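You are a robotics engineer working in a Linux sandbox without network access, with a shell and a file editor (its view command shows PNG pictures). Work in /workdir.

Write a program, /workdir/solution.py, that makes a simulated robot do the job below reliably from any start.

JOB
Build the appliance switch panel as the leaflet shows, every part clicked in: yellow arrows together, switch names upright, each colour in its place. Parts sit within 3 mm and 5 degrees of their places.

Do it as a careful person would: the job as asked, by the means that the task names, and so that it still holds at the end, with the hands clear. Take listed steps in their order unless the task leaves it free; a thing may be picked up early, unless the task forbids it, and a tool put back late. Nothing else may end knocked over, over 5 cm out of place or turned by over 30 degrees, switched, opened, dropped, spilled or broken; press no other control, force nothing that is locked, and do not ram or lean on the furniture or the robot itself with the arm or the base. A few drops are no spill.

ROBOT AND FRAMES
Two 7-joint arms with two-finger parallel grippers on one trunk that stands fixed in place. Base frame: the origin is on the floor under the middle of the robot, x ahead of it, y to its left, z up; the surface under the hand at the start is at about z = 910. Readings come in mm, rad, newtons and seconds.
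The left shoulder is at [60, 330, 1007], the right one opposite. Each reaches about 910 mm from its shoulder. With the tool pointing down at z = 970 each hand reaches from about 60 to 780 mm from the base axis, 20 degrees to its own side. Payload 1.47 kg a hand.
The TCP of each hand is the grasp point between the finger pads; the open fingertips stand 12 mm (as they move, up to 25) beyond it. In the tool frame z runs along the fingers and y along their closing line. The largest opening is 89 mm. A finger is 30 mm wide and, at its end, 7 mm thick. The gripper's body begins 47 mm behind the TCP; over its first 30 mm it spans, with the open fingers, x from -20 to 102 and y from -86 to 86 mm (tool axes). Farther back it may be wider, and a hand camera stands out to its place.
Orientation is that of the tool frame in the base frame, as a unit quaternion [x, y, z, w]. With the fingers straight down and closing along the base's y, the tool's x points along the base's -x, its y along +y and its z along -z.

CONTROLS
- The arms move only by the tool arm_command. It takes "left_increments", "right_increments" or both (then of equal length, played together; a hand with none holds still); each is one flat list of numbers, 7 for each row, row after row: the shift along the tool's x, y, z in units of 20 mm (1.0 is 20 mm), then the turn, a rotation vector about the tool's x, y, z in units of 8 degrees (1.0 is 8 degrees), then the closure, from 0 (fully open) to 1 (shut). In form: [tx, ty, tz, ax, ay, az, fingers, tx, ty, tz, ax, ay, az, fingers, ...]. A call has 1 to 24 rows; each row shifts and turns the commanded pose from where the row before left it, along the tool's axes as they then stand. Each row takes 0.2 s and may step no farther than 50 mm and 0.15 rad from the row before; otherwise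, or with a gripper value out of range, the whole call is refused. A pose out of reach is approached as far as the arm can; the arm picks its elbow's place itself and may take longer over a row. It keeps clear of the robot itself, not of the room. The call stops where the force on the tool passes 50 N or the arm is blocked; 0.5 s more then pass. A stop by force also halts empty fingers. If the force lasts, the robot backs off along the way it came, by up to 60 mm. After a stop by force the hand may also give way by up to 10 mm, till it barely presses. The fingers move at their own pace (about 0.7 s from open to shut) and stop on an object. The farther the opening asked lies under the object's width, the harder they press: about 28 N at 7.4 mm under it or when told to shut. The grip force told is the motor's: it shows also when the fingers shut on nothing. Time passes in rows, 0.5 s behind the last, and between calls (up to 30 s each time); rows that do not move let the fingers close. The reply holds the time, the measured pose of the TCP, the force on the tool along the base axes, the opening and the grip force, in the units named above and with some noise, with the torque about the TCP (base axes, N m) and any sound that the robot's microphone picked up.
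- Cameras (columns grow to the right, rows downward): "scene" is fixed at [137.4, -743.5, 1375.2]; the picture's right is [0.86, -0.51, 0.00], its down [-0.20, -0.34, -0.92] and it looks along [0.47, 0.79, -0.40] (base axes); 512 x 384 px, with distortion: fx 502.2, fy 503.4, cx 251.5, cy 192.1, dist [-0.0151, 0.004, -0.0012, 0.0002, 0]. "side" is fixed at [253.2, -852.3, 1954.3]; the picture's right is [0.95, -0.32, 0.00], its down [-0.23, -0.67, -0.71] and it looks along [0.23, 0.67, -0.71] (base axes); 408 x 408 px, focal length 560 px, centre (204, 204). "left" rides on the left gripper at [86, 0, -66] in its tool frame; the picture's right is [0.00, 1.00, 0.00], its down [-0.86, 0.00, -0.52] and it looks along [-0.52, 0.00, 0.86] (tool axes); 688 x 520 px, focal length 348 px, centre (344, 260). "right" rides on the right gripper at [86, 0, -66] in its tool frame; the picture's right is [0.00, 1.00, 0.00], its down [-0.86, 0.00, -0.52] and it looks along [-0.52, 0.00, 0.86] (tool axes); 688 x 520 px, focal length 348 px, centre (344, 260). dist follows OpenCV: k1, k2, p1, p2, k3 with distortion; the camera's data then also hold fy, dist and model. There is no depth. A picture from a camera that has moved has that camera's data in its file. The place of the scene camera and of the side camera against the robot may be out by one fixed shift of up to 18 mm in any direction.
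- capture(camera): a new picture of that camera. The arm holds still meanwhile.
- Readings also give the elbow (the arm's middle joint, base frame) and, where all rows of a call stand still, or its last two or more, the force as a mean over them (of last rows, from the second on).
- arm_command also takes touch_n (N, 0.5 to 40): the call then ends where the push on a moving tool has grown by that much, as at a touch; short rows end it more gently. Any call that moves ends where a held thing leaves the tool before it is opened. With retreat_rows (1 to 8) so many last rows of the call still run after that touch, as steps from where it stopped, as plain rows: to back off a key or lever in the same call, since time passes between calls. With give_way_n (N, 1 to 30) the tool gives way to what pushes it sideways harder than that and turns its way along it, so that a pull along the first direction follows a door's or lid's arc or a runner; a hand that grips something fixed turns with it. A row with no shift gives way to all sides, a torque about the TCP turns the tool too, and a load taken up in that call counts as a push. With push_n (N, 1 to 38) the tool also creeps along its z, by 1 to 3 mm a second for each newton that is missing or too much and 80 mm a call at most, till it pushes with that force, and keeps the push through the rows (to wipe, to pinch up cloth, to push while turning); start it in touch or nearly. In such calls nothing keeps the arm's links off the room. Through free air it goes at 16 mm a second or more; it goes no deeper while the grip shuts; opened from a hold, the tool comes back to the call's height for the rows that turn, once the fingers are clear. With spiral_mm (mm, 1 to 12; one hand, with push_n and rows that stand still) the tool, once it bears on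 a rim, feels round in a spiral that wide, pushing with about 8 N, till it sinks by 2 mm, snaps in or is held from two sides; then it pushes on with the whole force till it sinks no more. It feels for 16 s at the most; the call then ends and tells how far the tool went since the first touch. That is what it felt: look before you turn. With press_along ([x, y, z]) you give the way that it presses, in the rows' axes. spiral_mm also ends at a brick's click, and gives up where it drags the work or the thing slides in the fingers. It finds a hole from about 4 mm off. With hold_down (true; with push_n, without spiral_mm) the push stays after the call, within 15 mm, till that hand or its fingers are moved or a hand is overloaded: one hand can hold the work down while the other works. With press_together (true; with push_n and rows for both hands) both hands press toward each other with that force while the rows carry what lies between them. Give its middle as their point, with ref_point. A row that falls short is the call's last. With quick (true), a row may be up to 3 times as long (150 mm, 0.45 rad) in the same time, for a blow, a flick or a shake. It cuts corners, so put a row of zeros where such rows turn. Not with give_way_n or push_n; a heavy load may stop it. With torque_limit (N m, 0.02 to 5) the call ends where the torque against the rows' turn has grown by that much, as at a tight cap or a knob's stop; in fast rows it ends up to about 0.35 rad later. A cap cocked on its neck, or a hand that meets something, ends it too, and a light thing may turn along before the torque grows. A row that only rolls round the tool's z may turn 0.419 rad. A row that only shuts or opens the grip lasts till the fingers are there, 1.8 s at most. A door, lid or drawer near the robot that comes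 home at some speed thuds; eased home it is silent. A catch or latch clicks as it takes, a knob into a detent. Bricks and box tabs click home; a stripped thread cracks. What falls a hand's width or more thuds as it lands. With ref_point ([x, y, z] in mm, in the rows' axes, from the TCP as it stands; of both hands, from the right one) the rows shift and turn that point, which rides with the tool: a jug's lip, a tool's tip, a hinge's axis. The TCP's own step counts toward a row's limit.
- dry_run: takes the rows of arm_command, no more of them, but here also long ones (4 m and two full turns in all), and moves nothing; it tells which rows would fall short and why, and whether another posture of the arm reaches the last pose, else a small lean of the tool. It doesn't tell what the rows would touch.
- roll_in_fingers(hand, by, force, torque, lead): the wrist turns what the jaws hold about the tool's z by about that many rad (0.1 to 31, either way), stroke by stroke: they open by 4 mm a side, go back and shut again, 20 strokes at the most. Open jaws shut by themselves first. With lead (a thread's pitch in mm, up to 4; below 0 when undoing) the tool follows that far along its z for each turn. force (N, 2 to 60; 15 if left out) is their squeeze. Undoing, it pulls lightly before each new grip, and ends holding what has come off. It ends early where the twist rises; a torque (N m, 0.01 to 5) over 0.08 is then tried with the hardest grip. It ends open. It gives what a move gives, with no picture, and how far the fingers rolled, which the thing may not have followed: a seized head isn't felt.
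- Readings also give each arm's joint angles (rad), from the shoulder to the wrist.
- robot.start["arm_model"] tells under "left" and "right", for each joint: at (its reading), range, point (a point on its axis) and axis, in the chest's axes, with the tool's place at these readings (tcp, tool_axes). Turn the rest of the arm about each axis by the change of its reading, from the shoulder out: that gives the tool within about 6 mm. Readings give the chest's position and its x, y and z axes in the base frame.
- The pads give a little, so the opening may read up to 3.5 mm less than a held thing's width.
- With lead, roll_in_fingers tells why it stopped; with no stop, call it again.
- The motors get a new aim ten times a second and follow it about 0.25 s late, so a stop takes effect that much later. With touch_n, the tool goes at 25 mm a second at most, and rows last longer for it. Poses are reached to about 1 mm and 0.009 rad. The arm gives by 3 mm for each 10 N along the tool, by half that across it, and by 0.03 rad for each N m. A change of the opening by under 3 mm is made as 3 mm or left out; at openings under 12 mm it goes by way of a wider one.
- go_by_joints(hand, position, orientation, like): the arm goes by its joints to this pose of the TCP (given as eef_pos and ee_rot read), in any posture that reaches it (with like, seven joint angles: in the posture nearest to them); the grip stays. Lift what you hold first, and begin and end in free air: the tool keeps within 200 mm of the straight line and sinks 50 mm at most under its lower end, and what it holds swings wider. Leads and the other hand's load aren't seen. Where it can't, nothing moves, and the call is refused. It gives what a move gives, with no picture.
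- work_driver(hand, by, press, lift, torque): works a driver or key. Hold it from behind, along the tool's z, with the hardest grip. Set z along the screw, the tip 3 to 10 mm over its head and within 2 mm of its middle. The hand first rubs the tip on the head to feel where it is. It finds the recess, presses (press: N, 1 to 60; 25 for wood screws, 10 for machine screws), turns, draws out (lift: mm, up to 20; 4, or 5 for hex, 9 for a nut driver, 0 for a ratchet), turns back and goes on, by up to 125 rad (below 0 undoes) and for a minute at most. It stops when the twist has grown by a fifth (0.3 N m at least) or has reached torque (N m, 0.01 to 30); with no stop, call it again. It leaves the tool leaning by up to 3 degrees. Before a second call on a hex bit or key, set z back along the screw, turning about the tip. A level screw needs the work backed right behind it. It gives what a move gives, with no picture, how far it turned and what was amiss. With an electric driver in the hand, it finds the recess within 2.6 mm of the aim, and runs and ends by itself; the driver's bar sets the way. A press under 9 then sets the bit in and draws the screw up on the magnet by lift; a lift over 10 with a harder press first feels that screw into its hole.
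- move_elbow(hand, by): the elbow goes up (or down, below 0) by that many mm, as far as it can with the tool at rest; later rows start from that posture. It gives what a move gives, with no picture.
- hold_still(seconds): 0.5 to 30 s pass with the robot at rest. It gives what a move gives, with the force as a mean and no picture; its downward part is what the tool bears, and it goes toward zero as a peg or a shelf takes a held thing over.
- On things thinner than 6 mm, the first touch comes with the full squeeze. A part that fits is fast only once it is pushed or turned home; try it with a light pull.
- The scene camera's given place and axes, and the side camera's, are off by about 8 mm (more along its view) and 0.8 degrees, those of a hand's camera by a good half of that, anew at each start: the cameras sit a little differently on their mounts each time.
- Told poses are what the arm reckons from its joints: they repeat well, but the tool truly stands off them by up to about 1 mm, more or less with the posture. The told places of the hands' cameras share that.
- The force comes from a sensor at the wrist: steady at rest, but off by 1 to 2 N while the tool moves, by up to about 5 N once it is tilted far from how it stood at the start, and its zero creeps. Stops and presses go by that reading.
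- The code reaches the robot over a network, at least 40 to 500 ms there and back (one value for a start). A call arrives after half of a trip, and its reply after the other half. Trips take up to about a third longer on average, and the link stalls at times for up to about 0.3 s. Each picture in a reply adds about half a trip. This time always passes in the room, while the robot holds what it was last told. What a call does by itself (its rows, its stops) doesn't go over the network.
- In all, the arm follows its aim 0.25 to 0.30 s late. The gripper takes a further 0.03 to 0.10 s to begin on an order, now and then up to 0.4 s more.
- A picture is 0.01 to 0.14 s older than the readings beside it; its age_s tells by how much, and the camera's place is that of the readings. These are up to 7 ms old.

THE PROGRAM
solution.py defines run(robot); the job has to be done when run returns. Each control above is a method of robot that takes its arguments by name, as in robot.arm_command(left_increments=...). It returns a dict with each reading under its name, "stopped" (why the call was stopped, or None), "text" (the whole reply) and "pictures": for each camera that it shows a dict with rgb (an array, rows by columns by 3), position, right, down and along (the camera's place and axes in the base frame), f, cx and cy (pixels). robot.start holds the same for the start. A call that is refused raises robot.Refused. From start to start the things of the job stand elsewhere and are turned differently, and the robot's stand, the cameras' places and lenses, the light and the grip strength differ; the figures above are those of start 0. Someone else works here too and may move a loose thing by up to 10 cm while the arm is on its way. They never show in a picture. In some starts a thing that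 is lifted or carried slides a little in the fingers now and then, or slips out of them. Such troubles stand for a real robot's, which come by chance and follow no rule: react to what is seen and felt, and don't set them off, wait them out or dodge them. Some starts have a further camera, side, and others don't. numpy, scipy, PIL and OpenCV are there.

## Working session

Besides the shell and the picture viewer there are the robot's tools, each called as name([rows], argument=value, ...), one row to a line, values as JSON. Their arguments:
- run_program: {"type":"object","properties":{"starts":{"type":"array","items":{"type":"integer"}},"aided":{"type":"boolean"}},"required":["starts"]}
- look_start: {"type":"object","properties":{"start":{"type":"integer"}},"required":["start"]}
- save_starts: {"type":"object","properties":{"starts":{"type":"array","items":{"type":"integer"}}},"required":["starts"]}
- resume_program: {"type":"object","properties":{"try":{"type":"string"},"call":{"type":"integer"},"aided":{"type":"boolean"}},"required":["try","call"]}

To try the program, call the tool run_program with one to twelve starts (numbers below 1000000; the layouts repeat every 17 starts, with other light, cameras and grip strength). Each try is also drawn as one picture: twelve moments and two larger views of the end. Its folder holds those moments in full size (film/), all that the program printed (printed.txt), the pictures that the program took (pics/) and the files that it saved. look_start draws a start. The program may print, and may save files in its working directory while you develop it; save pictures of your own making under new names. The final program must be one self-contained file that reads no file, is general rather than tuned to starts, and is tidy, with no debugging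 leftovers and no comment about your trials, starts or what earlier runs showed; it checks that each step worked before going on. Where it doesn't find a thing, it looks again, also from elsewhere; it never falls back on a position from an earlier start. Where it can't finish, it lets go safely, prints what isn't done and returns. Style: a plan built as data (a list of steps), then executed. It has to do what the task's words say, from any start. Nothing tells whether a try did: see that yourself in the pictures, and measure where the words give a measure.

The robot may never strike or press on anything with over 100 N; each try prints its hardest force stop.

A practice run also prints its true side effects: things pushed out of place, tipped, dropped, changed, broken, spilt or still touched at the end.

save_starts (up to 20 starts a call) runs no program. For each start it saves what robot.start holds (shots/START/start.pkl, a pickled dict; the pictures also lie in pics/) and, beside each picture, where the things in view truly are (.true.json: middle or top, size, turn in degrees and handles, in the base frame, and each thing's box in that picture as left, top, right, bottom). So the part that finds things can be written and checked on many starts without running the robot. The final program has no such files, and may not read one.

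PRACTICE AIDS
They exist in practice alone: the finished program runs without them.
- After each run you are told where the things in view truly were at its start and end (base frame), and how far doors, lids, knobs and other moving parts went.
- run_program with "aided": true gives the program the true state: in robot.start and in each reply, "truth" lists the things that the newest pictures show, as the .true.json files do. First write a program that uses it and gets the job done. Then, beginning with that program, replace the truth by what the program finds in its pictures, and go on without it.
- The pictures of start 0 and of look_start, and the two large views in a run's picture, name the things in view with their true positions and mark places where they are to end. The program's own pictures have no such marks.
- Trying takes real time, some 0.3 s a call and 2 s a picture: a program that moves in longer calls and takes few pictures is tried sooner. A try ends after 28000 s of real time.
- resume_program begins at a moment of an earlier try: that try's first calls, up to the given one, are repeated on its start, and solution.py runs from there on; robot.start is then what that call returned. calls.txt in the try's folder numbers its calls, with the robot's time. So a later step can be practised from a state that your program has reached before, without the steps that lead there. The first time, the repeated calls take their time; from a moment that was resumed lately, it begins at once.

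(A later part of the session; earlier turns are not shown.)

```bash
cd /workdir && cat src/p2.py
```

```text
# --------------------------------------------------------------------------------------- seeing

RANDOM = np.random.default_rng(0)
TURNS = 8   # directions that edges are sorted into


class Camera:
    """What is learned about one hand's camera: how it sits on its mount, and how wood looks in it."""

    def __init__(self):
        self.mount = np.eye(4)
        self.wood_tint = self.wood_light = None


class View:
    """One picture, with maps of its edges and of what is not wood."""

    def __init__(self, picture, camera, tool, opening):
        self.camera, self.tool, self.opening = camera, tool, opening
        axes = np.array([picture["right"], picture["down"], picture["along"]], float).T
        self.told = pose(Rotation.from_matrix(axes).as_matrix(), picture["position"])
        self.focal, self.centre = picture["f"], np.array([picture["cx"], picture["cy"]]) - 0.5
        self.rgb = np.asarray(picture["rgb"])
        self.maps = {}

    @property
    def pose(self):
        return self.told @ self.camera.mount

    def project(self, points):
        local = carry(inverse(self.pose), points)
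        return self.centre + self.focal * local[..., :2] / np.maximum(local[..., 2:], 1)

    def sample(self, values, points):
        """A map's values at points of the room; zero outside the picture and on the fingers."""
        values = self.map(values) if isinstance(values, str) else values
        pixels = np.clip(np.rint(self.project(points)), 0, np.array(values.shape[1::-1]) - 1).astype(int)
        return values[pixels[..., 1], pixels[..., 0]]

    def map(self, name, *arguments):
        key = (name, *arguments)
        if key not in self.maps:
            self.maps[key] = getattr(self, "_" + name)(*arguments)
        return self.maps[key]

    def _clear(self):
        clear = np.zeros(self.rgb.shape[:2], np.uint8)
        clear[3:-26, 3:-3] = 1
        for points in corners(finger_blocks(self.opening)):
            cv2.fillConvexPoly(clear, cv2.convexHull(self.project(carry(self.tool, points)).astype(np.int32)), 0)
        return cv2.erode(clear, np.ones((7, 7), np.uint8))

    def _shade(self):
        return np.log(cv2.GaussianBlur(self.rgb.astype(np.float32), (0, 0), 0.7) + 25)

    def _light(self):
        return (self.map("shade")[..., 1] - self.camera.wood_light) * self.map("clear")

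    def _yellow(self):
        return np.clip(self.tint()[..., 1] - self.camera.wood_tint[1] - 0.2, 0, 0.5) * self.map("clear")

    def tint(self):
        """The logarithms of red over green and of green over blue."""
        logs = np.log(cv2.GaussianBlur(self.rgb.astype(np.float32), (0, 0), 1.2) + 6)
        return logs[..., :2] - logs[..., 1:]

    def _foreign(self):
        """From -1 on wood to 1 on what is greyer or redder than wood."""
        tint = self.tint() - self.camera.wood_tint
        grey = (-tint[..., 0] - tint[..., 1] - 0.27) / 0.09
        red = (tint[..., 0] - 0.6 * tint[..., 1] - 0.09) / 0.05
        return (np.clip(np.maximum(grey, red), -1, 1) * self.map("clear")).astype(np.float16)

    def _edges(self, spread):
        """For each direction, how clear an edge runs within so many pixels, in hundredths."""
        across, down = (cv2.Sobel(self.map("shade"), -1, *order, scale=1 / 8) for order in ((1, 0), (0, 1)))
        xx, xy, yy = (cv2.GaussianBlur(np.einsum("ijk,ijk->ij", a, b), (0, 0), 0.8)
                      for a, b in ((across, across), (across, down), (down, down)))
        disc = cv2.getStructuringElement(cv2.MORPH_ELLIPSE, (spread // 2 * 2 + 1,) * 2)
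        maps = []
        for angle in np.arange(TURNS) * 2 * np.pi / TURNS:
            lean = (yy - xx) * np.float32(np.cos(angle)) - 2 * xy * np.float32(np.sin(angle))
            strength = np.maximum(lean - 0.45 * (xx + yy), 0)
            strength = cv2.dilate(np.sqrt(strength / (strength + 0.006)), disc)
            strength = cv2.GaussianBlur(strength, (0, 0), max(spread / 2.5, 0.3))
            maps.append(((strength - 0.3) * 100 * self.map("clear")).astype(np.int8))
        return np.array(maps)

    def hidden(self, points, things):
        """Which points of the room are out of the picture, or behind the fingers or the things."""
        hidden = self.sample("clear", points) == 0
        for thing in things:
            back = inverse(thing.pose)
            hidden |= blocked(carry(back, points), carry(back, self.pose[None, :3, 3]), thing.shape.blocks)
        return hidden


def learn_wood(camera, views):
    """Takes the middling tint of the warm-coloured pixels for that of wood."""
    tints = np.concatenate([view.tint()[:320:4, ::4].reshape(-1, 2) for view in views])
    warmth = tints.sum(1)
    warm = warmth > np.percentile(warmth, 75) - 0.25
    camera.wood_tint = np.median(tints[warm], 0)
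    camera.wood_light = np.median(np.concatenate([view.map("shade")[:320:4, ::4, 1].ravel() for view in views])[warm])


def likeness(shape, poses, views, spread=None):
    """How well the pictures bear out each pose of a shape: by its faces, and by its edges too
    where a spread in pixels is given. One is about the most that a full view adds."""
    total = np.zeros(len(poses))
    for view, first in product(views, range(0, len(poses), 4000)):
        at = poses[first:first + 4000]
        eye = carry(inverse(at), view.pose[None, :3, 3])[:, 0] - shape.middle
        edges, spots, contrasts = (seen[(eye @ SIGHT_LINES.T).argmax(1)] for seen in shape.seen_from)
        score = 0.5 * dot(view.sample("foreign", carry(at, shape.spots)), spots * 1.0) / len(shape.spots)
        if shape.tone:
            score += 0.5 * shape.tone * np.clip(view.sample("light", carry(at, shape.spots)), -0.5, 0.5).mean(1)
        if len(shape.contrasts):
            light, dark = (carry(at, shape.contrasts[:, i]) for i in (0, 1))
            step = np.clip((view.sample("light", light) - view.sample("light", dark)) / 0.5, -1, 1)
            score += 0.7 * dot(step, contrasts * view.sample("clear", light)) / len(shape.contrasts)
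        if spread is not None:
            score += 2.5 * dot(edge_strengths(shape, at, view, spread), edges) / len(shape.points)
        total[first:first + 4000] += score
    return total


def edge_strengths(shape, poses, view, spread):
    local = (inverse(view.pose) @ poses).astype(np.float32)
    x, y, z = np.moveaxis(local[:, :3, :3] @ shape.points.T.astype(np.float32) + local[:, :3, 3:], 1, 0)
    dx, dy, dz = np.moveaxis(local[:, :3, :3] @ shape.tangents.T.astype(np.float32), 1, 0)
    x, y = x / np.maximum(z, 1), y / np.maximum(z, 1)
    direction = np.rint(np.arctan2(dy - y * dz, dx - x * dz) * (TURNS / np.pi)).astype(int) % TURNS
    maps = view.map("edges", spread)
    column = np.clip(x * view.focal + view.centre[0] + 0.5, 0, maps.shape[2] - 1).astype(int)
    row = np.clip(y * view.focal + view.centre[1] + 0.5, 0, maps.shape[1] - 1).astype(int)
    return maps[direction, row, column] / 100


def distinct(shape, poses, scores, count, apart):
    """The best poses that differ from each other, half turns about z counting as the same."""
    marks, chosen = carry(poses, shape.corners[[0, 7]]), []
    twins = carry(poses, shape.corners[[0, 7]] * (-1, -1, 1))
    scores = scores.copy()
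    while len(chosen) < count and scores.max() > -np.inf:
        chosen.append(scores.argmax())
        for other in (marks, twins):
            scores[length(other - marks[chosen[-1]]).max(1) < apart] = -np.inf
    return poses[chosen]


def climb(shape, poses, views, spread, shifts, turns, rounds=4, tries=40):
    """Improves each pose by random steps of shrinking size; gives the poses and their scores."""
    centre = pose(place=shape.middle)
    for size in np.geomspace(1, 0.4, rounds):
        steps = RANDOM.normal(size=(len(poses), tries, 6)) * np.r_[shifts, np.radians(turns)] * size
        steps[:, 0] = 0
        trials = nudged(poses[:, None] @ centre, steps) @ inverse(centre)
        scores = likeness(shape, trials.reshape(-1, 4, 4), views, spread).reshape(len(poses), tries)
        poses = trials[np.arange(len(poses)), scores.argmax(1)]
    return poses, scores.max(1)


def edge_offsets(thing, view, reach, others):
    """Seeks each edge point that shows within reach pixels across its edge.

    Gives how far off the edge lies, and how that changes with the thing's pose and the camera's.
    Points for which no edge is found get an offset that is not a number.
    """
    points = carry(thing.pose, thing.shape.points)
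    shown = ~view.hidden(points, [thing, *others]) & (points[:, 2] > TABLE - 3)
    points, tangents = points[shown], thing.shape.tangents[shown] @ thing.pose[:3, :3].T
    if not len(points):
        return np.zeros(0), np.zeros((0, 6)), np.zeros((0, 6))
    pixels = view.project(points)
    along = unit(view.project(points + 0.1 * tangents) - pixels)
    across = along[:, ::-1] * (1, -1)
    steps = np.arange(-reach - 1, reach + 1.1, 0.5)
    line = pixels[:, None] + across[:, None] * steps[:, None]
    profile = sum(cv2.remap(view.map("shade"), (line + side * along[:, None]).astype(np.float32), None,
                            cv2.INTER_LINEAR) for side in (-2, 0, 2)) / 3
    slope = length(profile[:, 2:] - profile[:, :-2])
    before, here, after = slope[:, :-2], slope[:, 1:-1], slope[:, 2:]
    steps = steps[2:-2]
    merit = (here >= after) * (here > before) * np.minimum(here, 0.2) * np.exp(-2 * (steps / reach) ** 2)
    best = np.arange(len(points)), merit.argmax(1)
    between = 0.25 * (before - after)[best] / np.minimum((before - 2 * here + after)[best], -1e-6)
    offsets = np.where(merit[best] > 0.022, steps[best[1]] + np.clip(between, -0.5, 0.5), np.nan)

    local = carry(inverse(view.pose), points)
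    in_camera = np.c_[across, -dot(across, local[:, :2]) / local[:, 2]] * view.focal / local[:, 2:]
    in_room = in_camera @ view.pose[:3, :3].T
    return (offsets, np.c_[in_room, np.cross(points - thing.pose[:3, 3], in_room)],
            -np.c_[in_camera, np.cross(local, in_camera)])


def stiffness(shifts, turns, axes=np.eye(3)):
    """The weight of a belief that a pose is right within so many mm and degrees along the axes."""
    both = np.kron(np.eye(2), axes)
    return both @ np.diag(1 / np.r_[np.ones(3) * shifts, np.radians(np.ones(3) * turns)] ** 2) @ both.T


def align(things, views, beliefs, reaches=(4, 3, 2), others=(), cameras=()):
    """Fits the poses of the things, and the mounts of the given cameras, to the edges in the views."""
    believed = [thing.pose for thing in things]
    size = 6 * (len(things) + len(cameras))
    for reach in reaches:
        offsets, slopes = [], []
        for (i, thing), view in product(enumerate(things), views):
            found, by_pose, by_mount = edge_offsets(thing, view, reach, [*others, *things[:i], *things[i + 1:]])
            slope = np.zeros((len(found), size // 6, 6))
            slope[:, i] = by_pose
            if view.camera in cameras:
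                slope[:, len(things) + cameras.index(view.camera)] = by_mount
            offsets.append(found[np.isfinite(found)])
            slopes.append(slope[np.isfinite(found)].reshape(-1, size))
        offsets, slopes = np.concatenate(offsets), np.concatenate(slopes)
        weight, pull, step = np.zeros((size, size)), np.zeros(size), np.zeros(size)
        priors = [(belief, difference(old, thing.pose)) for thing, old, belief in zip(things, believed, beliefs)]
        priors += [(stiffness(4, 0.5), difference(np.eye(4), camera.mount)) for camera in cameras]
        for i, (belief, gap) in enumerate(priors):
            weight[6 * i:6 * i + 6, 6 * i:6 * i + 6], pull[6 * i:6 * i + 6] = belief, belief @ gap
        for tolerance in np.geomspace(reach / 2, max(0.6, reach / 6), 5):
            trusted = slopes.T / (1 + ((offsets - slopes @ step) / tolerance) ** 2)
            step = np.linalg.solve(weight + trusted @ slopes, pull + trusted @ offsets)
        for thing, change in zip(things, step.reshape(-1, 6)):
            thing.pose = nudged(thing.pose, change)
        for camera, change in zip(cameras, step.reshape(-1, 6)[len(things):]):
            camera.mount = camera.mount @ nudged(np.eye(4), change)


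def agreement(thing, views, others=(), within=1.5):
    """The share of the thing's edge points in sight that lie on an edge of the pictures."""
    offsets = np.concatenate([edge_offsets(thing, view, 3, others)[0] for view in views])
    return np.sum(np.abs(offsets) < within) / max(len(offsets), 15)


def refit(thing, guesses, view, belief, others=()):
    """Fits a thing that may have shifted a little to one picture, starting from many guesses."""
    shape, before = thing.shape, thing.pose
    starts = distinct(shape, guesses, likeness(shape, guesses, [view], 5), 8, 2.5)
    trials = [Thing(shape, at) for at in (before, *starts)]
    for trial in trials:
        align([trial], [view], [belief], (4, 3, 2), others)
    poses = np.array([trial.pose for trial in trials])
    moved = np.array([length(difference(at, before) * np.repeat([0.006, 0.6], 3)) for at in poses])
    scores = [agreement(trial, [view], others) for trial in trials] + 0.5 * likeness(shape, poses, [view], 2) - moved
    thing.pose = poses[scores.argmax()]
    return agreement(thing, [view], others, 2)


def find_large(shape, views, stance, yaws, area=((330, 800), (-520, 560)), step=8, leans=0.3):
    """Finds a large thing anywhere in an area, given its height and tilt as a pose."""
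    places = grid(*(np.arange(low, high + 1, step) for low, high in area), (0,))
    rough = chain(pose(place=places), turn(Z, yaws[::5]), stance)
    cover = sum(view.sample("foreign", carry(rough, shape.spots)).astype(np.float32) for view in views)
    cover = np.clip(cover, -1, 1).mean(1).reshape(len(places), -1).max(1)
    seeds = chain(pose(place=places[np.argsort(-cover)[:max(len(places) // 12, 600)]]), turn(Z, yaws), stance)
    best = distinct(shape, seeds, likeness(shape, seeds, views, 10), 12, 20)
    best, scores = climb(shape, best, views, 5, (3, 3, 1.5 + leans / 2), (leans, leans, 2))
    return Thing(shape, best[scores.argmax()])


def face_arrow(thing, views, yaws, others=()):
    """Turns the thing's pose so that y points along its yellow arrow; False if none shows."""
    options = thing.pose @ turn(Z, yaws)
    yellow = np.zeros(len(options))
    for view, (i, option) in product(views, enumerate(options)):
        spots = carry(option, thing.shape.arrows)
        yellow[i] += np.sum(view.sample("yellow", spots) * ~view.hidden(spots, [thing, *others]))
    thing.pose = options[yellow.argmax()]
    return yellow.max() > 0.5 + 2 * np.sort(yellow)[-2]


def unexplained(view, things):
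    """The view's map of what is not wood, with the known things blanked out."""
    known = np.zeros(view.rgb.shape[:2], np.uint8)
    for thing in things:
        for points in carry(thing.pose, corners(thing.shape.blocks)):
            cv2.fillConvexPoly(known, cv2.convexHull(view.project(points).astype(np.int32)), 1)
    return view.map("foreign") * (cv2.dilate(known, np.ones((7, 7), np.uint8)) == 0).astype(np.float32)


def foreignness(views, things, places):
    """From -1 where the views agree on wood to 1 where they agree on something unknown."""
    values = np.array([view.sample(unexplained(view, things), places) for view in views])
    return values.sum(0) / (np.count_nonzero(values, 0) + 1)


def blobs(views, things, area, heights, step=3):
    """Places at which something unknown seems to lie, the surest first."""
    ranges = [np.arange(low, high + 1, step) for low, high in area] + [TABLE + np.array(heights)]
    sure = foreignness(views, things, grid(*ranges)).reshape([len(r) for r in ranges])
    sure = cv2.GaussianBlur(sure, (0, 0), 1.3).max(-1)
    sure -= np.maximum(cv2.erode(cv2.blur(sure, (5, 5)), np.ones((19, 19), np.uint8)), -0.4)
    places, merit = grid(*ranges[:2], (TABLE + 12,)), cv2.GaussianBlur(sure, (0, 0), 1).ravel()
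    found = []
    while merit.max() > 0.45 and len(found) < 24:
        found.append(places[merit.argmax()])
        merit[length(places - found[-1]) < 22] = 0
    return found


LEANS = np.concatenate([turn(Y, [0, -15, 15]), turn(X, [-18, 18])])
RESTS = np.concatenate([chain(turn(Z, np.arange(0, 360, 15)), LEANS, turn(Y, 90)),
                        chain(turn(Z, np.arange(0, 360, 15)), turn(X, 90)),
                        chain(turn(Z, np.arange(0, 180, 15)), turn(X, [0, 180]))])


def resting(shape, attitudes):
    """Poses in which the shape rests on the plane z = 0, with its middle over the origin."""
    poses = attitudes @ pose(place=-shape.middle)
    poses[..., 2, 3] -= carry(poses, shape.corners)[..., 2].min(-1)
    return poses


def best_views(views, point, things, count=5):
    """The nearest views that show a point and its surroundings."""
    around = point + grid((-12, 12), (-12, 12), (10,))
    clear = [view for view in views if view.hidden(around, things).sum() <= 1]
    return sorted(clear, key=lambda view: length(view.pose[:3, 3] - point))[:count]


def find_small(shape, views, places, others):
    """The likeliest pose of a small part that rests at one of the places, and its score."""
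    spread = int(np.clip(np.median([5 * view.focal / length(view.pose[:3, 3] - places[0]) for view in views]), 7, 11))
    seeds = chain(pose(place=places), resting(shape, RESTS))
    best = distinct(shape, seeds, likeness(shape, seeds, views, spread | 1), 30, 8)
    best, scores = climb(shape, best, views, 5, (2, 2, 2), (5, 5, 5))
    best, scores = climb(shape, distinct(shape, best, scores, 10, 4), views, 3, (1, 1, 1), (3, 3, 3))
    trials = [Thing(shape, at) for at in distinct(shape, best, scores, 4, 3)]
    for trial in trials:
        align([trial], views, [stiffness(3, 8)], (3, 2, 2), others)
    scores = likeness(shape, np.array([trial.pose for trial in trials]), views, 2) / len(views)
    return trials[scores.argmax()], scores.max()


def near(place, reach=6, heights=(TABLE, TABLE + 9)):
    """Places around a place, by default on the table and on the parts board."""
    steps = np.arange(-reach, reach + 1, 6)
    return grid(place[0] + steps, place[1] + steps, heights)


def find_parts(shape, count, views, known, area):
    """Up to so many small parts of a shape, which lie on the table or on the board."""
    found, heights = [], (8, 17) if shape is CARRIER else (14, 23, 36)
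    for _ in range(2):
        trials = []
        for place in blobs(views, known + found, area, heights) if len(found) < count else []:
            shown = best_views(views, place, known + found)
            if len(shown) > 1:
                trials.append(find_small(shape, shown, near(place), known + found))
        for trial, score in sorted(trials, key=lambda pair: -pair[1]):
            if score > 0.6 and len(found) < count and all(length(trial.middle - old.middle) > 17 for old in found):
                found.append(trial)
    return found


FACE = grid(np.arange(-10.5, 11, 1.5), np.arange(-17.25, 18, 1.5), (0,))


def painted(*patches):
    """Red over green, green over blue and lightness on a module's face, against its white."""
    colours = np.zeros((len(FACE), 3))
    for x, y, colour in patches:
        colours[(np.abs(FACE[:, 0]) < x) & (y[0] < FACE[:, 1]) & (FACE[:, 1] < y[1])] = colour
    return colours


ROCKERS = {"red": (1.0, 0.1, -1.1), "blue": (-0.45, -0.45, -0.6), "black": (0, 0, -1.1)}
FACES = {colour + " switch": painted((8.2, (-14.2, 5.8), paint), (9, (7.5, 12), (0, 0, -0.3)),
                                     (4, (14, 17), (0.5, 0.6, -0.4))) for colour, paint in ROCKERS.items()}
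FACES["fuse module"] = painted((5.6, (-11.5, 11.5), (0, 0, -1.1)))
CARRIER_REDS = {"black fuse carrier": 0.16, "brown fuse carrier": 0.39, "red fuse carrier": 0.74}


def read_face(module, views, others):
    """Names a module by its face and turns its pose so that y points to the lamp, if views show it."""
    options = [(name, module.pose @ turn(Z, yaw)) for name in FACES for yaw in (0, 180)]
    misfits, weight = np.zeros(len(options)), 0
    for view in views:
        sight = view.pose[:3, 3] - module.pose[:3, 3]
        pixels = (dot(unit(sight), module.pose[:3, 2]) - 0.2) * (view.focal / length(sight)) ** 2
        if pixels > 0 and view.hidden(carry(module.pose, FACE), others).mean() < 0.1:
            colours, weight = np.dstack([view.tint(), view.map("shade")[..., 1]]), weight + pixels
            for i, (name, at) in enumerate(options):
                gaps = view.sample(colours, carry(at, FACE)) - FACES[name]
                misfits[i] += pixels * np.mean(np.abs(gaps - np.median(gaps, 0)) * (1, 1, 0.6))
    name, at = options[misfits.argmin()]
    if weight > 0.7:
        module.name, module.pose = name, at
    return weight > 2


def read_colour(carrier, views, others):
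    """Names a fuse carrier by its colour."""
    spots, reds = carry(carrier.pose, CARRIER.spots), []
    for view in views:
        tints = view.sample(view.tint() - view.camera.wood_tint, spots[~view.hidden(spots, [carrier, *others])])
        reds += list(tints[:, 0] + 0.26)
    if len(reds) > 8:
        carrier.name = min(CARRIER_REDS, key=lambda name: abs(CARRIER_REDS[name] - np.median(reds)))
    return len(reds) > 8
```

```bash
cd /workdir && cat runs/019_start35/printed.txt; grep -v PIC runs/019_start35/dbg.txt | grep -v ' go_ ' | sed -n 1,175p | cut -c1-190
```

```text
[83] The grid frame is clicked in.
[158] The red switch is clicked in.
[175] Setback: the part slipped out of the fingers.
[330] Setback: there is no place to look from.
[400] Setback: the part is not where it was.
[467] Setback: the part is not where it was.
[536] Setback: the part is not where it was.
[636] Setback: the blue switch is not to be seen.
[731] Setback: the blue switch is not to be seen.
[829] Setback: the blue switch is not to be seen.
[922] Setback: the blue switch is not to be seen.
[1021] Setback: the blue switch is not to be seen.
[1112] Setback: the blue switch is not to be seen.
[1114] Not done: blue switch, black switch, fuse module, fuse module, fuse module, face plate, brown fuse carrier, black fuse carrier, red fuse carrier.
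calls [1114, 365] real 2476
   0 let_go
  76 interpret
  96   mounts [array([-1.1, -3.1, -3.4, -0.2,  0.6,  0.1]), array([-2.6, -3. , -8.4, -0.1,  0. ,  0.4])] spots 57
  96     [601.1 -65.7 961.3] -89 0.96 TRUE back box block d[0.1 0.3 0.3] tilt 0/0 yaw -88.8/-89.0
  96    grid frame [571.7 143.5 935. ] 91 1.00 TRUE grid frame d[-0.3 -0.5 -0. ] tilt 0/0 yaw 91.2/-89.0
  96    face plate [ 581.1 -281.5  937. ] 91 0.93 TRUE face plate d[ 0.1 -0.5 -1. ] tilt 0/0 yaw 91.2/-89.0
  96    fuse module [ 749.1 -198.9  931.3] -19 0.94 TRUE fuse module d[0.1 0.1 0.3] tilt 90/90 yaw -19.2/17.0
  96    fuse module [ 661.6 -415.2  931. ] -42 0.96 TRUE fuse module d[ 0.6 -0.2  0. ] tilt 91/90 yaw -41.7/-20.0
  96     [748.9 351.2 922.7] -76 0.90 TRUE red switch module d[-0.7 -1.2  0.8] tilt 88/90 yaw -76.4/136.0
  96    blue switch [712.6 115.3 931.3] 178 0.90 TRUE blue switch module d[-0.2  0.3  0.3] tilt 90/90 yaw 177.8/95.0
  96    fuse module [ 704.5 -258.1  931.3] -149 0.97 TRUE fuse module d[-0.5 -0.1  0.3] tilt 90/90 yaw -149.3/-101.0
  96    black switch [763.6  36.2 927.7] 1 0.91 TRUE black switch module d[-0.3  0.7  0.2] tilt 74/74 yaw 0.8/1.0
  96    red fuse carrier [610.7 377.3 916.4] -59 0.85 TRUE red fuse carrier d[-0.3  0.3 -0.6] tilt 74/81 yaw -58.6/121.0
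  96    black fuse carrier [728.2 231.3 925.7] 114 0.89 TRUE black fuse carrier d[ 0.2 -0.7 -0.3] tilt 87/90 yaw 113.9/-32.0
  96     [616.1 -65.6 921.3] -89 1.00 
  96     [ 972.7  -43.7 1023.6] -87 0.77 
 116   box [ 601.   -66.1 1003.5] agr [93.4 97.9] TRUE back box block d[ 0.  0. -0.] tilt 0/0 yaw -88.8/-89.0
 116 inspect grid frame
 123   -> grid frame True [572.2 143.8 935.5] z [0.0, -0.0, 1.0] agr [ 96.7 100. ] TRUE grid frame d[ 0.2 -0.2  0.5] tilt 0/0 yaw -88.8/-89.0
 123 next_move grid frame grid frame
 123   MOVE grid frame HOME left cost 1.3 w 33/47  tilt 6 -> 6 [ 601.   -66.1 1003.5]
 123 pick grid frame
 129     c62 l arm 2  [ 279.9  480.6 1230.5] F [-0.3 -0.1 -0.5] o 46.2   
 132   align pick [-0.2 -0.1 -0.  -0.1  0.2 -0.1] agr 1.00 TRUE grid frame d[-0.  -0.3  0.4] tilt 0/0 yaw -89.0/-89.0
 134     c65 l arm 2  [571.2 147.6 983.7] F [-0.3 -0.3 -0.6] o 46.2   
 135     c66 l arm 1  [572.3 146.8 983.8] F [-0.3 -0.3 -0.4] o 46.2   
 139     c67 l arm 14 {'touch_n': 6} [572.  145.8 948.8] F [-0.4 -0.3 -0.4] o 46.2   
 142     c68 l arm 2  [572.1 145.8 949.1] F [-0.3 -0.2 -0.9] o 32.3   
 145     c69 l arm 4  [571.8 145.4 994.4] F [-0.1 -0.5 -2. ] o 32.3   
 145 insert grid frame grid frame
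 151   hold [ 0.5 -0.4  1.   0.  -0.2  0.1] agr 0.84 TRUE grid frame d[ 0.4 -0.7 -0.6] tilt 0/0 yaw -88.8/-89.0
 151   panel [-0.4  0.1 -0.1 -0.   0.  -0. ] agr 0.92 TRUE back box block d[-0.4  0.1 -0.1] tilt 0/0 yaw -88.8/-89.0
 153     c73 l arm 2  [ 599.5  -62.7 1024.1] F [-0.6 -0.2 -1.5] o 32.3   
 154     c74 l arm 1  [ 600.7  -63.  1023.8] F [-0.3 -0.3 -1.1] o 32.3   
 155     c75 l arm 1  [ 600.4  -63.1 1024.7] F [-0.5 -0.1 -1.2] o 32.3   
 159     c76 l arm 10 {'push_n': 5} [ 600.4  -63.2 1016.1] F [ 3.2 -2.8  4.6] o 32.3   
 163     c77 l arm 6 {'push_n': 8} [ 600.3  -63.2 1016.1] F [ 3.  -2.6  7.1] o 32.3   
 168     c78 l arm 5 {'push_n': 15} [ 600.4  -63.2 1015.8] F [ 0.8 -1.2 13.3] o 32.3   
 173     c79 l arm 5 {'push_n': 22} [ 600.5  -63.2 1015.6] F [-0.8  0.3 20.4] o 32.3   
 177     c80 l arm 5 {'push_n': 28} [ 600.5  -63.4 1014.3] F [-4.5  2.  27. ] o 32.3  ['heard: snap'] 
 180     c81 l arm 5 {'push_n': 1} [ 600.6  -63.6 1014.4] F [-1.2  0.3  2.2] o 32.3   
 182     c82 l arm 2  [ 600.3  -63.  1012.1] F [-0.4 -0.1 -0.6] o 39.4   
 183     c83 l arm 2  [ 600.2  -63.1 1042.3] F [-0.2  0.3 -0.2] o 39.4   
 183 ##### The grid frame is clicked in.
 183 inspect 
 187     c86 l arm 2  [733.  323.  991.1] F [ 0.6 -0.9  0.3] o 88.7   
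 191   -> red switch False [749.3 351.2 922.3] z [0.72, -0.7, 0.03] agr [97.  96.7] TRUE red switch module d[-0.2 -1.2  0.4] tilt 88/90 yaw 99.9/136.0
 191 next_move red switch red switch
 192   MOVE red switch lying left cost 0.7 w 38/52  tilt 24 -> 23 [ 329.2 -148.1  922.2]
 192 pick red switch
 195     c90 l arm 2  [716.  351.2 991.5] F [-0.2 -0.2 -0.2] o 52.0   
 197   align pick [ 0.   0.1 -0.1  0.3 -0.1  0.1] agr 1.00 TRUE red switch module d[-0.2 -1.1  0.4] tilt 88/90 yaw 104.6/136.0
 198     c93 l arm 1  [760.4 341.1 983.2] F [-0.4  0.2 -0.6] o 52.0   
 201     c94 l arm 15 {'touch_n': 6} [759.7 340.8 946. ] F [-0.6  0.3 -0.4] o 52.0   
 202     c95 l arm 1  [759.7 340.8 947.3] F [-0.9  0.3 -0.2] o 52.0   
 203     c96 l arm 1  [760.2 341.8 947.4] F [-0.9  0.4 -0.3] o 52.0   
 205     c97 l arm 2  [759.9 341.3 947.5] F [-0.9  0.4 -0.8] o 38.1   
 207     c98 l arm 4  [760.  341.4 993. ] F [-1.2  0.  -0.6] o 38.1   
 207 set_down red switch
 214   hold [ 0.9 -0.6  0.7  0.2 -1.2 -0. ] agr 0.93 TRUE red switch module d[ 0.1  1.  -0. ] tilt 91/92 yaw 27.2/3.0
 217     c102 l arm 3  [ 326.  -150.5  959.3] F [ 0.1 -0.5 -0.8] o 38.1   
 221     c103 l arm 8 {'touch_n': 2.5} [ 326.4 -151.5  947.9] F [ 0.  -0.2  0.4] o 38.1 left hand): the force on the tool changed by as much as was asked; the c  
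 223     c104 l arm 2  [ 326.4 -151.5  947.9] F [ 0.  -0.2 -0.1] o 52.0   
 225     c105 l arm 4  [ 326.  -151.6  993.3] F [ 0.2 -0.2 -0.4] o 52.0   
 226 inspect red switch
 232     c109 l arm 2  [ 347.7 -160.6  991.2] F [-0.5 -0.1 -0.5] o 88.7   
 234   -> red switch False [ 314.9 -161.4  922.3] z [0.77, 0.64, 0.01] agr [94.6 87. ] TRUE red switch module d[-0.5 -0.2  0.3] tilt 89/90 yaw 169.6/-140.0
 234 next_move red switch red switch
 237   MOVE red switch up left cost 0.8 w 38/52  tilt 52 -> -38 [ 315. -160.  947.]
 237 pick red switch
 240     c111 l arm 2  [ 347.7 -160.6  991.2] F [-0.4 -0.2 -0.4] o 52.0   
 247   align pick [ 0.1 -0.   0.2  0.2 -0.2  0. ] agr 0.95 TRUE red switch module d[-0.4 -0.2  0.4] tilt 89/90 yaw -178.7/-140.0
 248     c115 l arm 1  [ 329.7 -148.4  978. ] F [-1.   0.1 -1.3] o 52.0   
 253     c116 l arm 14 {'touch_n': 6} [ 331.  -148.4  943. ] F [-1.   0.4 -1. ] o 52.0   
 254     c117 l arm 1  [ 330.2 -147.8  943.4] F [-1.3  0.4 -1.2] o 52.0   
 255     c118 l arm 1  [ 331.1 -148.2  943.7] F [-0.8  0.9 -0.5] o 52.0   
 258     c119 l arm 2  [ 330.8 -148.3  943.5] F [-1.1  0.4 -1. ] o 38.1   
 261     c120 l arm 4  [ 329.7 -148.6  988.5] F [-1.1  0.3 -1.7] o 38.1   
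 261 set_down red switch
 268   hold [ 0.2 -0.1  0.2 -0.   0.3 -0.1] agr 0.82 TRUE red switch module d[0.5 0.4 0.3] tilt 1/1 yaw 20.2/21.0
 271     c123 l arm 3  [ 333.4 -153.4  960.5] F [ 0.   0.1 -1.4] o 38.1   
 274     c124 l arm 8 {'touch_n': 2.5} [ 333.8 -153.3  949.1] F [-0.5 -0.1 -0.6] o 38.1 left hand): the force on the tool changed by as much as was asked; the c  
 276     c125 l arm 2  [ 333.7 -153.3  949.1] F [-0.8  0.2 -0.9] o 52.0   
 277     c126 l arm 4  [ 333.8 -153.1  993.9] F [-0.6  0.3 -1. ] o 52.0   
 278 inspect red switch
 286     c131 l arm 2  [ 298.1 -131.9  997.7] F [-1.2  0.5 -0.6] o 88.7   
 287   -> red switch True [ 314.2 -160.6  928.6] z [-0.0, -0.0, 1.0] agr [ 87.5 100. ] TRUE red switch module d[-0.8  0.4  0.6] tilt 0/0 yaw 20.4/20.0
 287 next_move red switch red switch
 287   MOVE red switch HOME right cost 1.3 w 38/50  tilt -12 -> -12 [ 633.1  -40.4 1014.5]
 287 pick red switch
 298     c136 r arm 2  [ 280.  -480.  1229.9] F [0.  0.1 0.1] o 50.0   
 302   align pick [ 0.1 -0.1 -0.1  0.3 -0.8 -0.1] agr 1.00 TRUE red switch module d[-0.4  0.4  0.6] tilt 1/0 yaw 20.3/20.0
 303     c140 r arm 2  [ 318.2 -159.7  999.3] F [-0.3  0.8  0.6] o 50.0   
 305     c141 r arm 14 {'touch_n': 6} [ 318.8 -159.5  965.3] F [-0.1  0.7  0.2] o 50.0   
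 307     c142 r arm 2  [ 318.6 -159.5  965.2] F [0.  0.5 0.4] o 38.1   
 309     c143 r arm 4  [ 318.5 -158.9 1010.4] F [-0.2  0.6 -0.1] o 38.1   
 309 insert red switch red switch
 318   hold [-0.9 -0.2  0.3  0.1 -0.  -0. ] agr 0.98 TRUE red switch module d[ 0.2 -0.2  0.3] tilt 0/2 yaw -88.7/-89.0
 318   panel [ 0.5  0.5  0.4 -0.   0.1  0.3] agr 0.96 TRUE back box block d[0.  0.6 0.3] tilt 0/0 yaw -88.5/-89.0
 321     c147 r arm 2  [ 633.9  -46.2 1074.1] F [ 0.1 -0.3 -0.7] o 38.1   
 323     c148 r arm 1  [ 633.9  -46.3 1074.1] F [ 0.  -0.2 -0.1] o 38.1   
 325     c149 r arm 1  [ 633.9  -46.2 1073.7] F [-0.1 -0.1 -0.2] o 38.1   
 335     c150 r arm 24 {'push_n': 5} [ 633.6  -46.  1034.7] F [0.4 1.1 4.9] o 38.1   
 339     c151 r arm 6 {'push_n': 8} [ 634.   -45.3 1034.6] F [-1.  -1.6  8.5] o 38.1   
 343     c152 r arm 5 {'push_n': 15} [ 633.9  -45.3 1034.4] F [-1.7 -2.  14.1] o 38.1   
 346     c153 r arm 5 {'push_n': 22} [ 633.9  -45.3 1034.2] F [-4.3 -3.4 21.1] o 38.1   
 349     c154 r arm 5 {'push_n': 28} [ 634.   -45.1 1033.9] F [-5.7 -4.4 28. ] o 38.1   
 353     c155 r arm 5 {'push_n': 33} [ 633.6  -45.6 1032.4] F [-7.6 -5.5 32.3] o 38.1  ['heard: snap'] 
 359     c156 r arm 5 {'push_n': 1} [ 633.8  -45.3 1032.4] F [-3.5 -3.1  1.3] o 38.1   
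 362     c157 r arm 2  [ 633.8  -45.3 1032.5] F [-0.1 -0.4  0.2] o 44.9   
 363     c158 r arm 3  [ 633.6  -43.9 1060.8] F [ 0.  -0.3 -0.1] o 44.9   
 363 ##### The red switch is clicked in.
 363 inspect blue switch
 379   -> blue switch False [712.4 114.8 931.2] z [0.09, -1.0, 0.01] agr [89.3 90.9] TRUE blue switch module d[-0.4 -0.2  0.2] tilt 90/90 yaw 39.7/95.0
 379 next_move blue switch blue switch
 380   MOVE blue switch lying left cost 0.9 w 38/52  tilt 30 -> 30 [ 329.2 -171.9  922.2]
 380 pick blue switch
 383     c166 l arm 2  [679.3 115.2 999.4] F [ 0.1 -0.4 -0.1] o 52.0   
 387   align pick [ 0.1  0.  -0.1  0.1  0.  -0.1] agr 0.98 TRUE blue switch module d[-0.3 -0.2  0.2] tilt 90/90 yaw 32.1/95.0
 388     c170 l arm 2  [713.5 102.8 990.7] F [-0.9  0.5 -0.1] o 52.0   
 391     c171 l arm 14 {'touch_n': 6} [713.7 101.7 956.8] F [-1.3  0.4 -0.7] o 52.0   
 392     c172 l arm 1  [713.8 101.9 957.1] F [-0.9  0.4 -0.9] o 52.0   
 393     c173 l arm 1  [713.  102.5 955.9] F [-1.   0.3 -0.7] o 52.0   
 395     c174 l arm 2  [713.4 103.4 956.3] F [-1.2  0.6 -0.6] o 38.1   
 397     c175 l arm 4  [ 713.3  103.4 1001. ] F [-1.1  0.8 -0.6] o 0.0 left hand): the held thing left the tool; the commanded pose is now the   
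 397 ##### Setback: the part slipped out of the fingers.
 397 let_go
 398     c176 l arm 3  [ 713.3  103.  1040.6] F [-1.   0.1 -0.9] o 0.0   
 400     c177 l arm 2  [ 713.3  103.  1040.7] F [-0.8  0.2 -0.8] o 88.7   
 460     c210 r arm 2  [ 279.9 -479.6 1229.9] F [-0.4 -0.3  0.1] o 88.7   
 503 interpret
 520   mounts [array([-1.1, -3.1, -3.4, -0.2,  0.6,  0.1]), array([-2.6, -3. , -8.4, -0.1,  0. ,  0.4])] spots 57
 520     [601.5 -65.9 967.1] -89 0.92 TRUE back box block d[-0.5  0.1  0.6] tilt 0/0 yaw -89.0/-89.0
 520    face plate [ 581.2 -281.4  937.1] 91 0.88 TRUE face plate d[ 0.2 -0.4 -0.9] tilt 0/0 yaw 91.2/-89.0
 520    fuse module [ 661.7 -415.1  931.3] -18 0.95 TRUE fuse module d[ 0.7 -0.1  0.3] tilt 90/90 yaw -18.3/-20.0
 520    blue switch [711.4  93.1 931.3] -157 0.92 TRUE blue switch module d[-0.1  0.2  0.3] tilt 91/90 yaw -157.4/75.0
 520     [ 704.6 -258.1  931.3] -75 0.92 TRUE fuse module d[-0.4 -0.1  0.3] tilt 90/90 yaw -74.7/-101.0
 520    fuse module [ 748.9 -198.6  931.7] -21 0.92 TRUE fuse module d[-0.1  0.4  0.7] tilt 90/90 yaw -21.0/17.0
 521    black switch [763.8  36.2 927.7] 1 0.88 TRUE black switch module d[-0.1  0.6  0.2] tilt 74/74 yaw 1.2/1.0
 521    red fuse carrier [610.4 377.4 916.7] -57 0.85 TRUE red fuse carrier d[-0.6  0.4 -0.3] tilt 75/81 yaw -56.8/121.0
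 521    black fuse carrier [728.2 231.3 925.9] 131 0.84 TRUE black fuse carrier d[ 0.2 -0.7 -0.1] tilt 88/90 yaw 131.4/-32.0
 521    black fuse carrier [ 231.8 -312.5  933.3] -108 0.54 TRUE brown fuse carrier d[-387.2 -593.5    2.3] tilt 66/0 yaw -108.5/169.0
 521     [616.1 -65.6 921.3] -89 1.00 
 521     [ 972.7  -43.7 1023.6] -87 0.88 
 521 inspect blue switch
 548   -> blue switch False [711.4  92.8 931. ] z [-0.25, -0.97, 0.01] agr [94.9 89.6] TRUE blue switch module d[-0.1 -0.1  0. ] tilt 90/90 yaw 40.6/75.0
 548 next_move blue switch blue switch
 549   MOVE blue switch lying left cost 1.9 w 38/49  tilt 53 -> 52 [ 305.8 -176.   922.2]
 549 pick blue switch
 551     c250 l arm 2  [ 683.   109.5 1000. ] F [-0.3  0.3 -0.4] o 49.0   
 555   align pick [-0.1 -0.2  0.3 -0.5  0.7 -0. ] agr 0.93 TRUE blue switch module d[-0.2 -0.4  0.2] tilt 89/90 yaw 35.2/75.0
 557     c254 l arm 1  [707.2  88.8 988.2] F [-1.3 -0.2 -2. ] o 49.0   
 560     c255 l arm 15 {'touch_n': 6} [708.8  89.7 953.3] F [-1.5  0.2 -1. ] o 49.0   
 561     c256 l arm 1  [708.8  89.6 953.4] F [-1.6  0.1 -1. ] o 49.0   
 562     c257 l arm 1  [707.3  89.3 952.3] F [-1.3  0.1 -1.4] o 49.0   
 564     c258 l arm 2  [707.4  89.3 952.1] F [-1.4  0.  -1.4] o 38.4   
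 567     c259 l arm 4  [707.7  89.2 996.9] F [-1.3  0.4 -1.7] o 38.4   
 567 set_down blue switch
 573   hold [ 3.9  0.  -2.2 -0.7  5.3  0.5] agr 0.69 TRUE blue switch module d[ 1.3 -2.9  1.9] tilt 84/91 yaw 59.9/-167.0
 575     c263 l arm 3  [ 309.  -163.6  953.7] F [-0.9  0.2 -1.1] o 38.4   
 578     c264 l arm 9 {'touch_n': 2.5} [ 310.  -163.5  944.7] F [-1.   0.3 -0.5] o 38.4 left hand): the force on the tool changed by as much as was asked; the c  
 579     c265 l arm 5 {'touch_n': 2.5} [ 309.8 -163.5  944.7] F [-1.1  0.3 -0.3] o 38.4 left hand): the force on the tool changed by as much as was asked; the c  
 580     c266 l arm 2  [ 309.8 -163.5  944.7] F [-1.1  0.3 -0.6] o 49.3   
 581     c267 l arm 4  [ 309.1 -161.8  989.9] F [-1.3  0.2 -1.1] o 49.3   
 582 inspect blue switch
 588     c272 l arm 2  [ 302.6 -181.5  997.2] F [ 1.  -0.4  0. ] o 88.7   
 589   -> blue switch True [ 313.8 -157.3  922.5] z [-0.52, -0.85, 0.01] agr [ 91.4 100. ] TRUE blue switch module d[-0.2 -1.   0.5] tilt 90/90 yaw 72.5/58.0
 589 next_move blue switch blue switch
 591   MOVE blue switch up left cost 1.0 w 38/52  tilt -30 -> 60 [315. 160. 947.]
 591 pick blue switch
 594     c274 l arm 2  [ 302.6 -181.5  997.3] F [ 1.1 -0.3  0. ] o 52.0   
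 595   align pick [ 0.   0.1 -0.2  0.5 -0.   0.1] agr 1.00 TRUE blue switch module d[-0.2 -0.9  0.4] tilt 90/90 yaw -27.7/58.0
 596     c277 l arm 1  [ 304.5 -172.7  979.9] F [ 1.4 -0.6 -0.1] o 52.0   
 599     c278 l arm 15 {'touch_n': 6} [ 304.3 -173.   944.7] F [ 1.2 -0.7  0. ] o 52.0   
 600     c279 l arm 2  [ 304.1 -173.2  945.1] F [0.7 0.  2.4] o 38.1   
```

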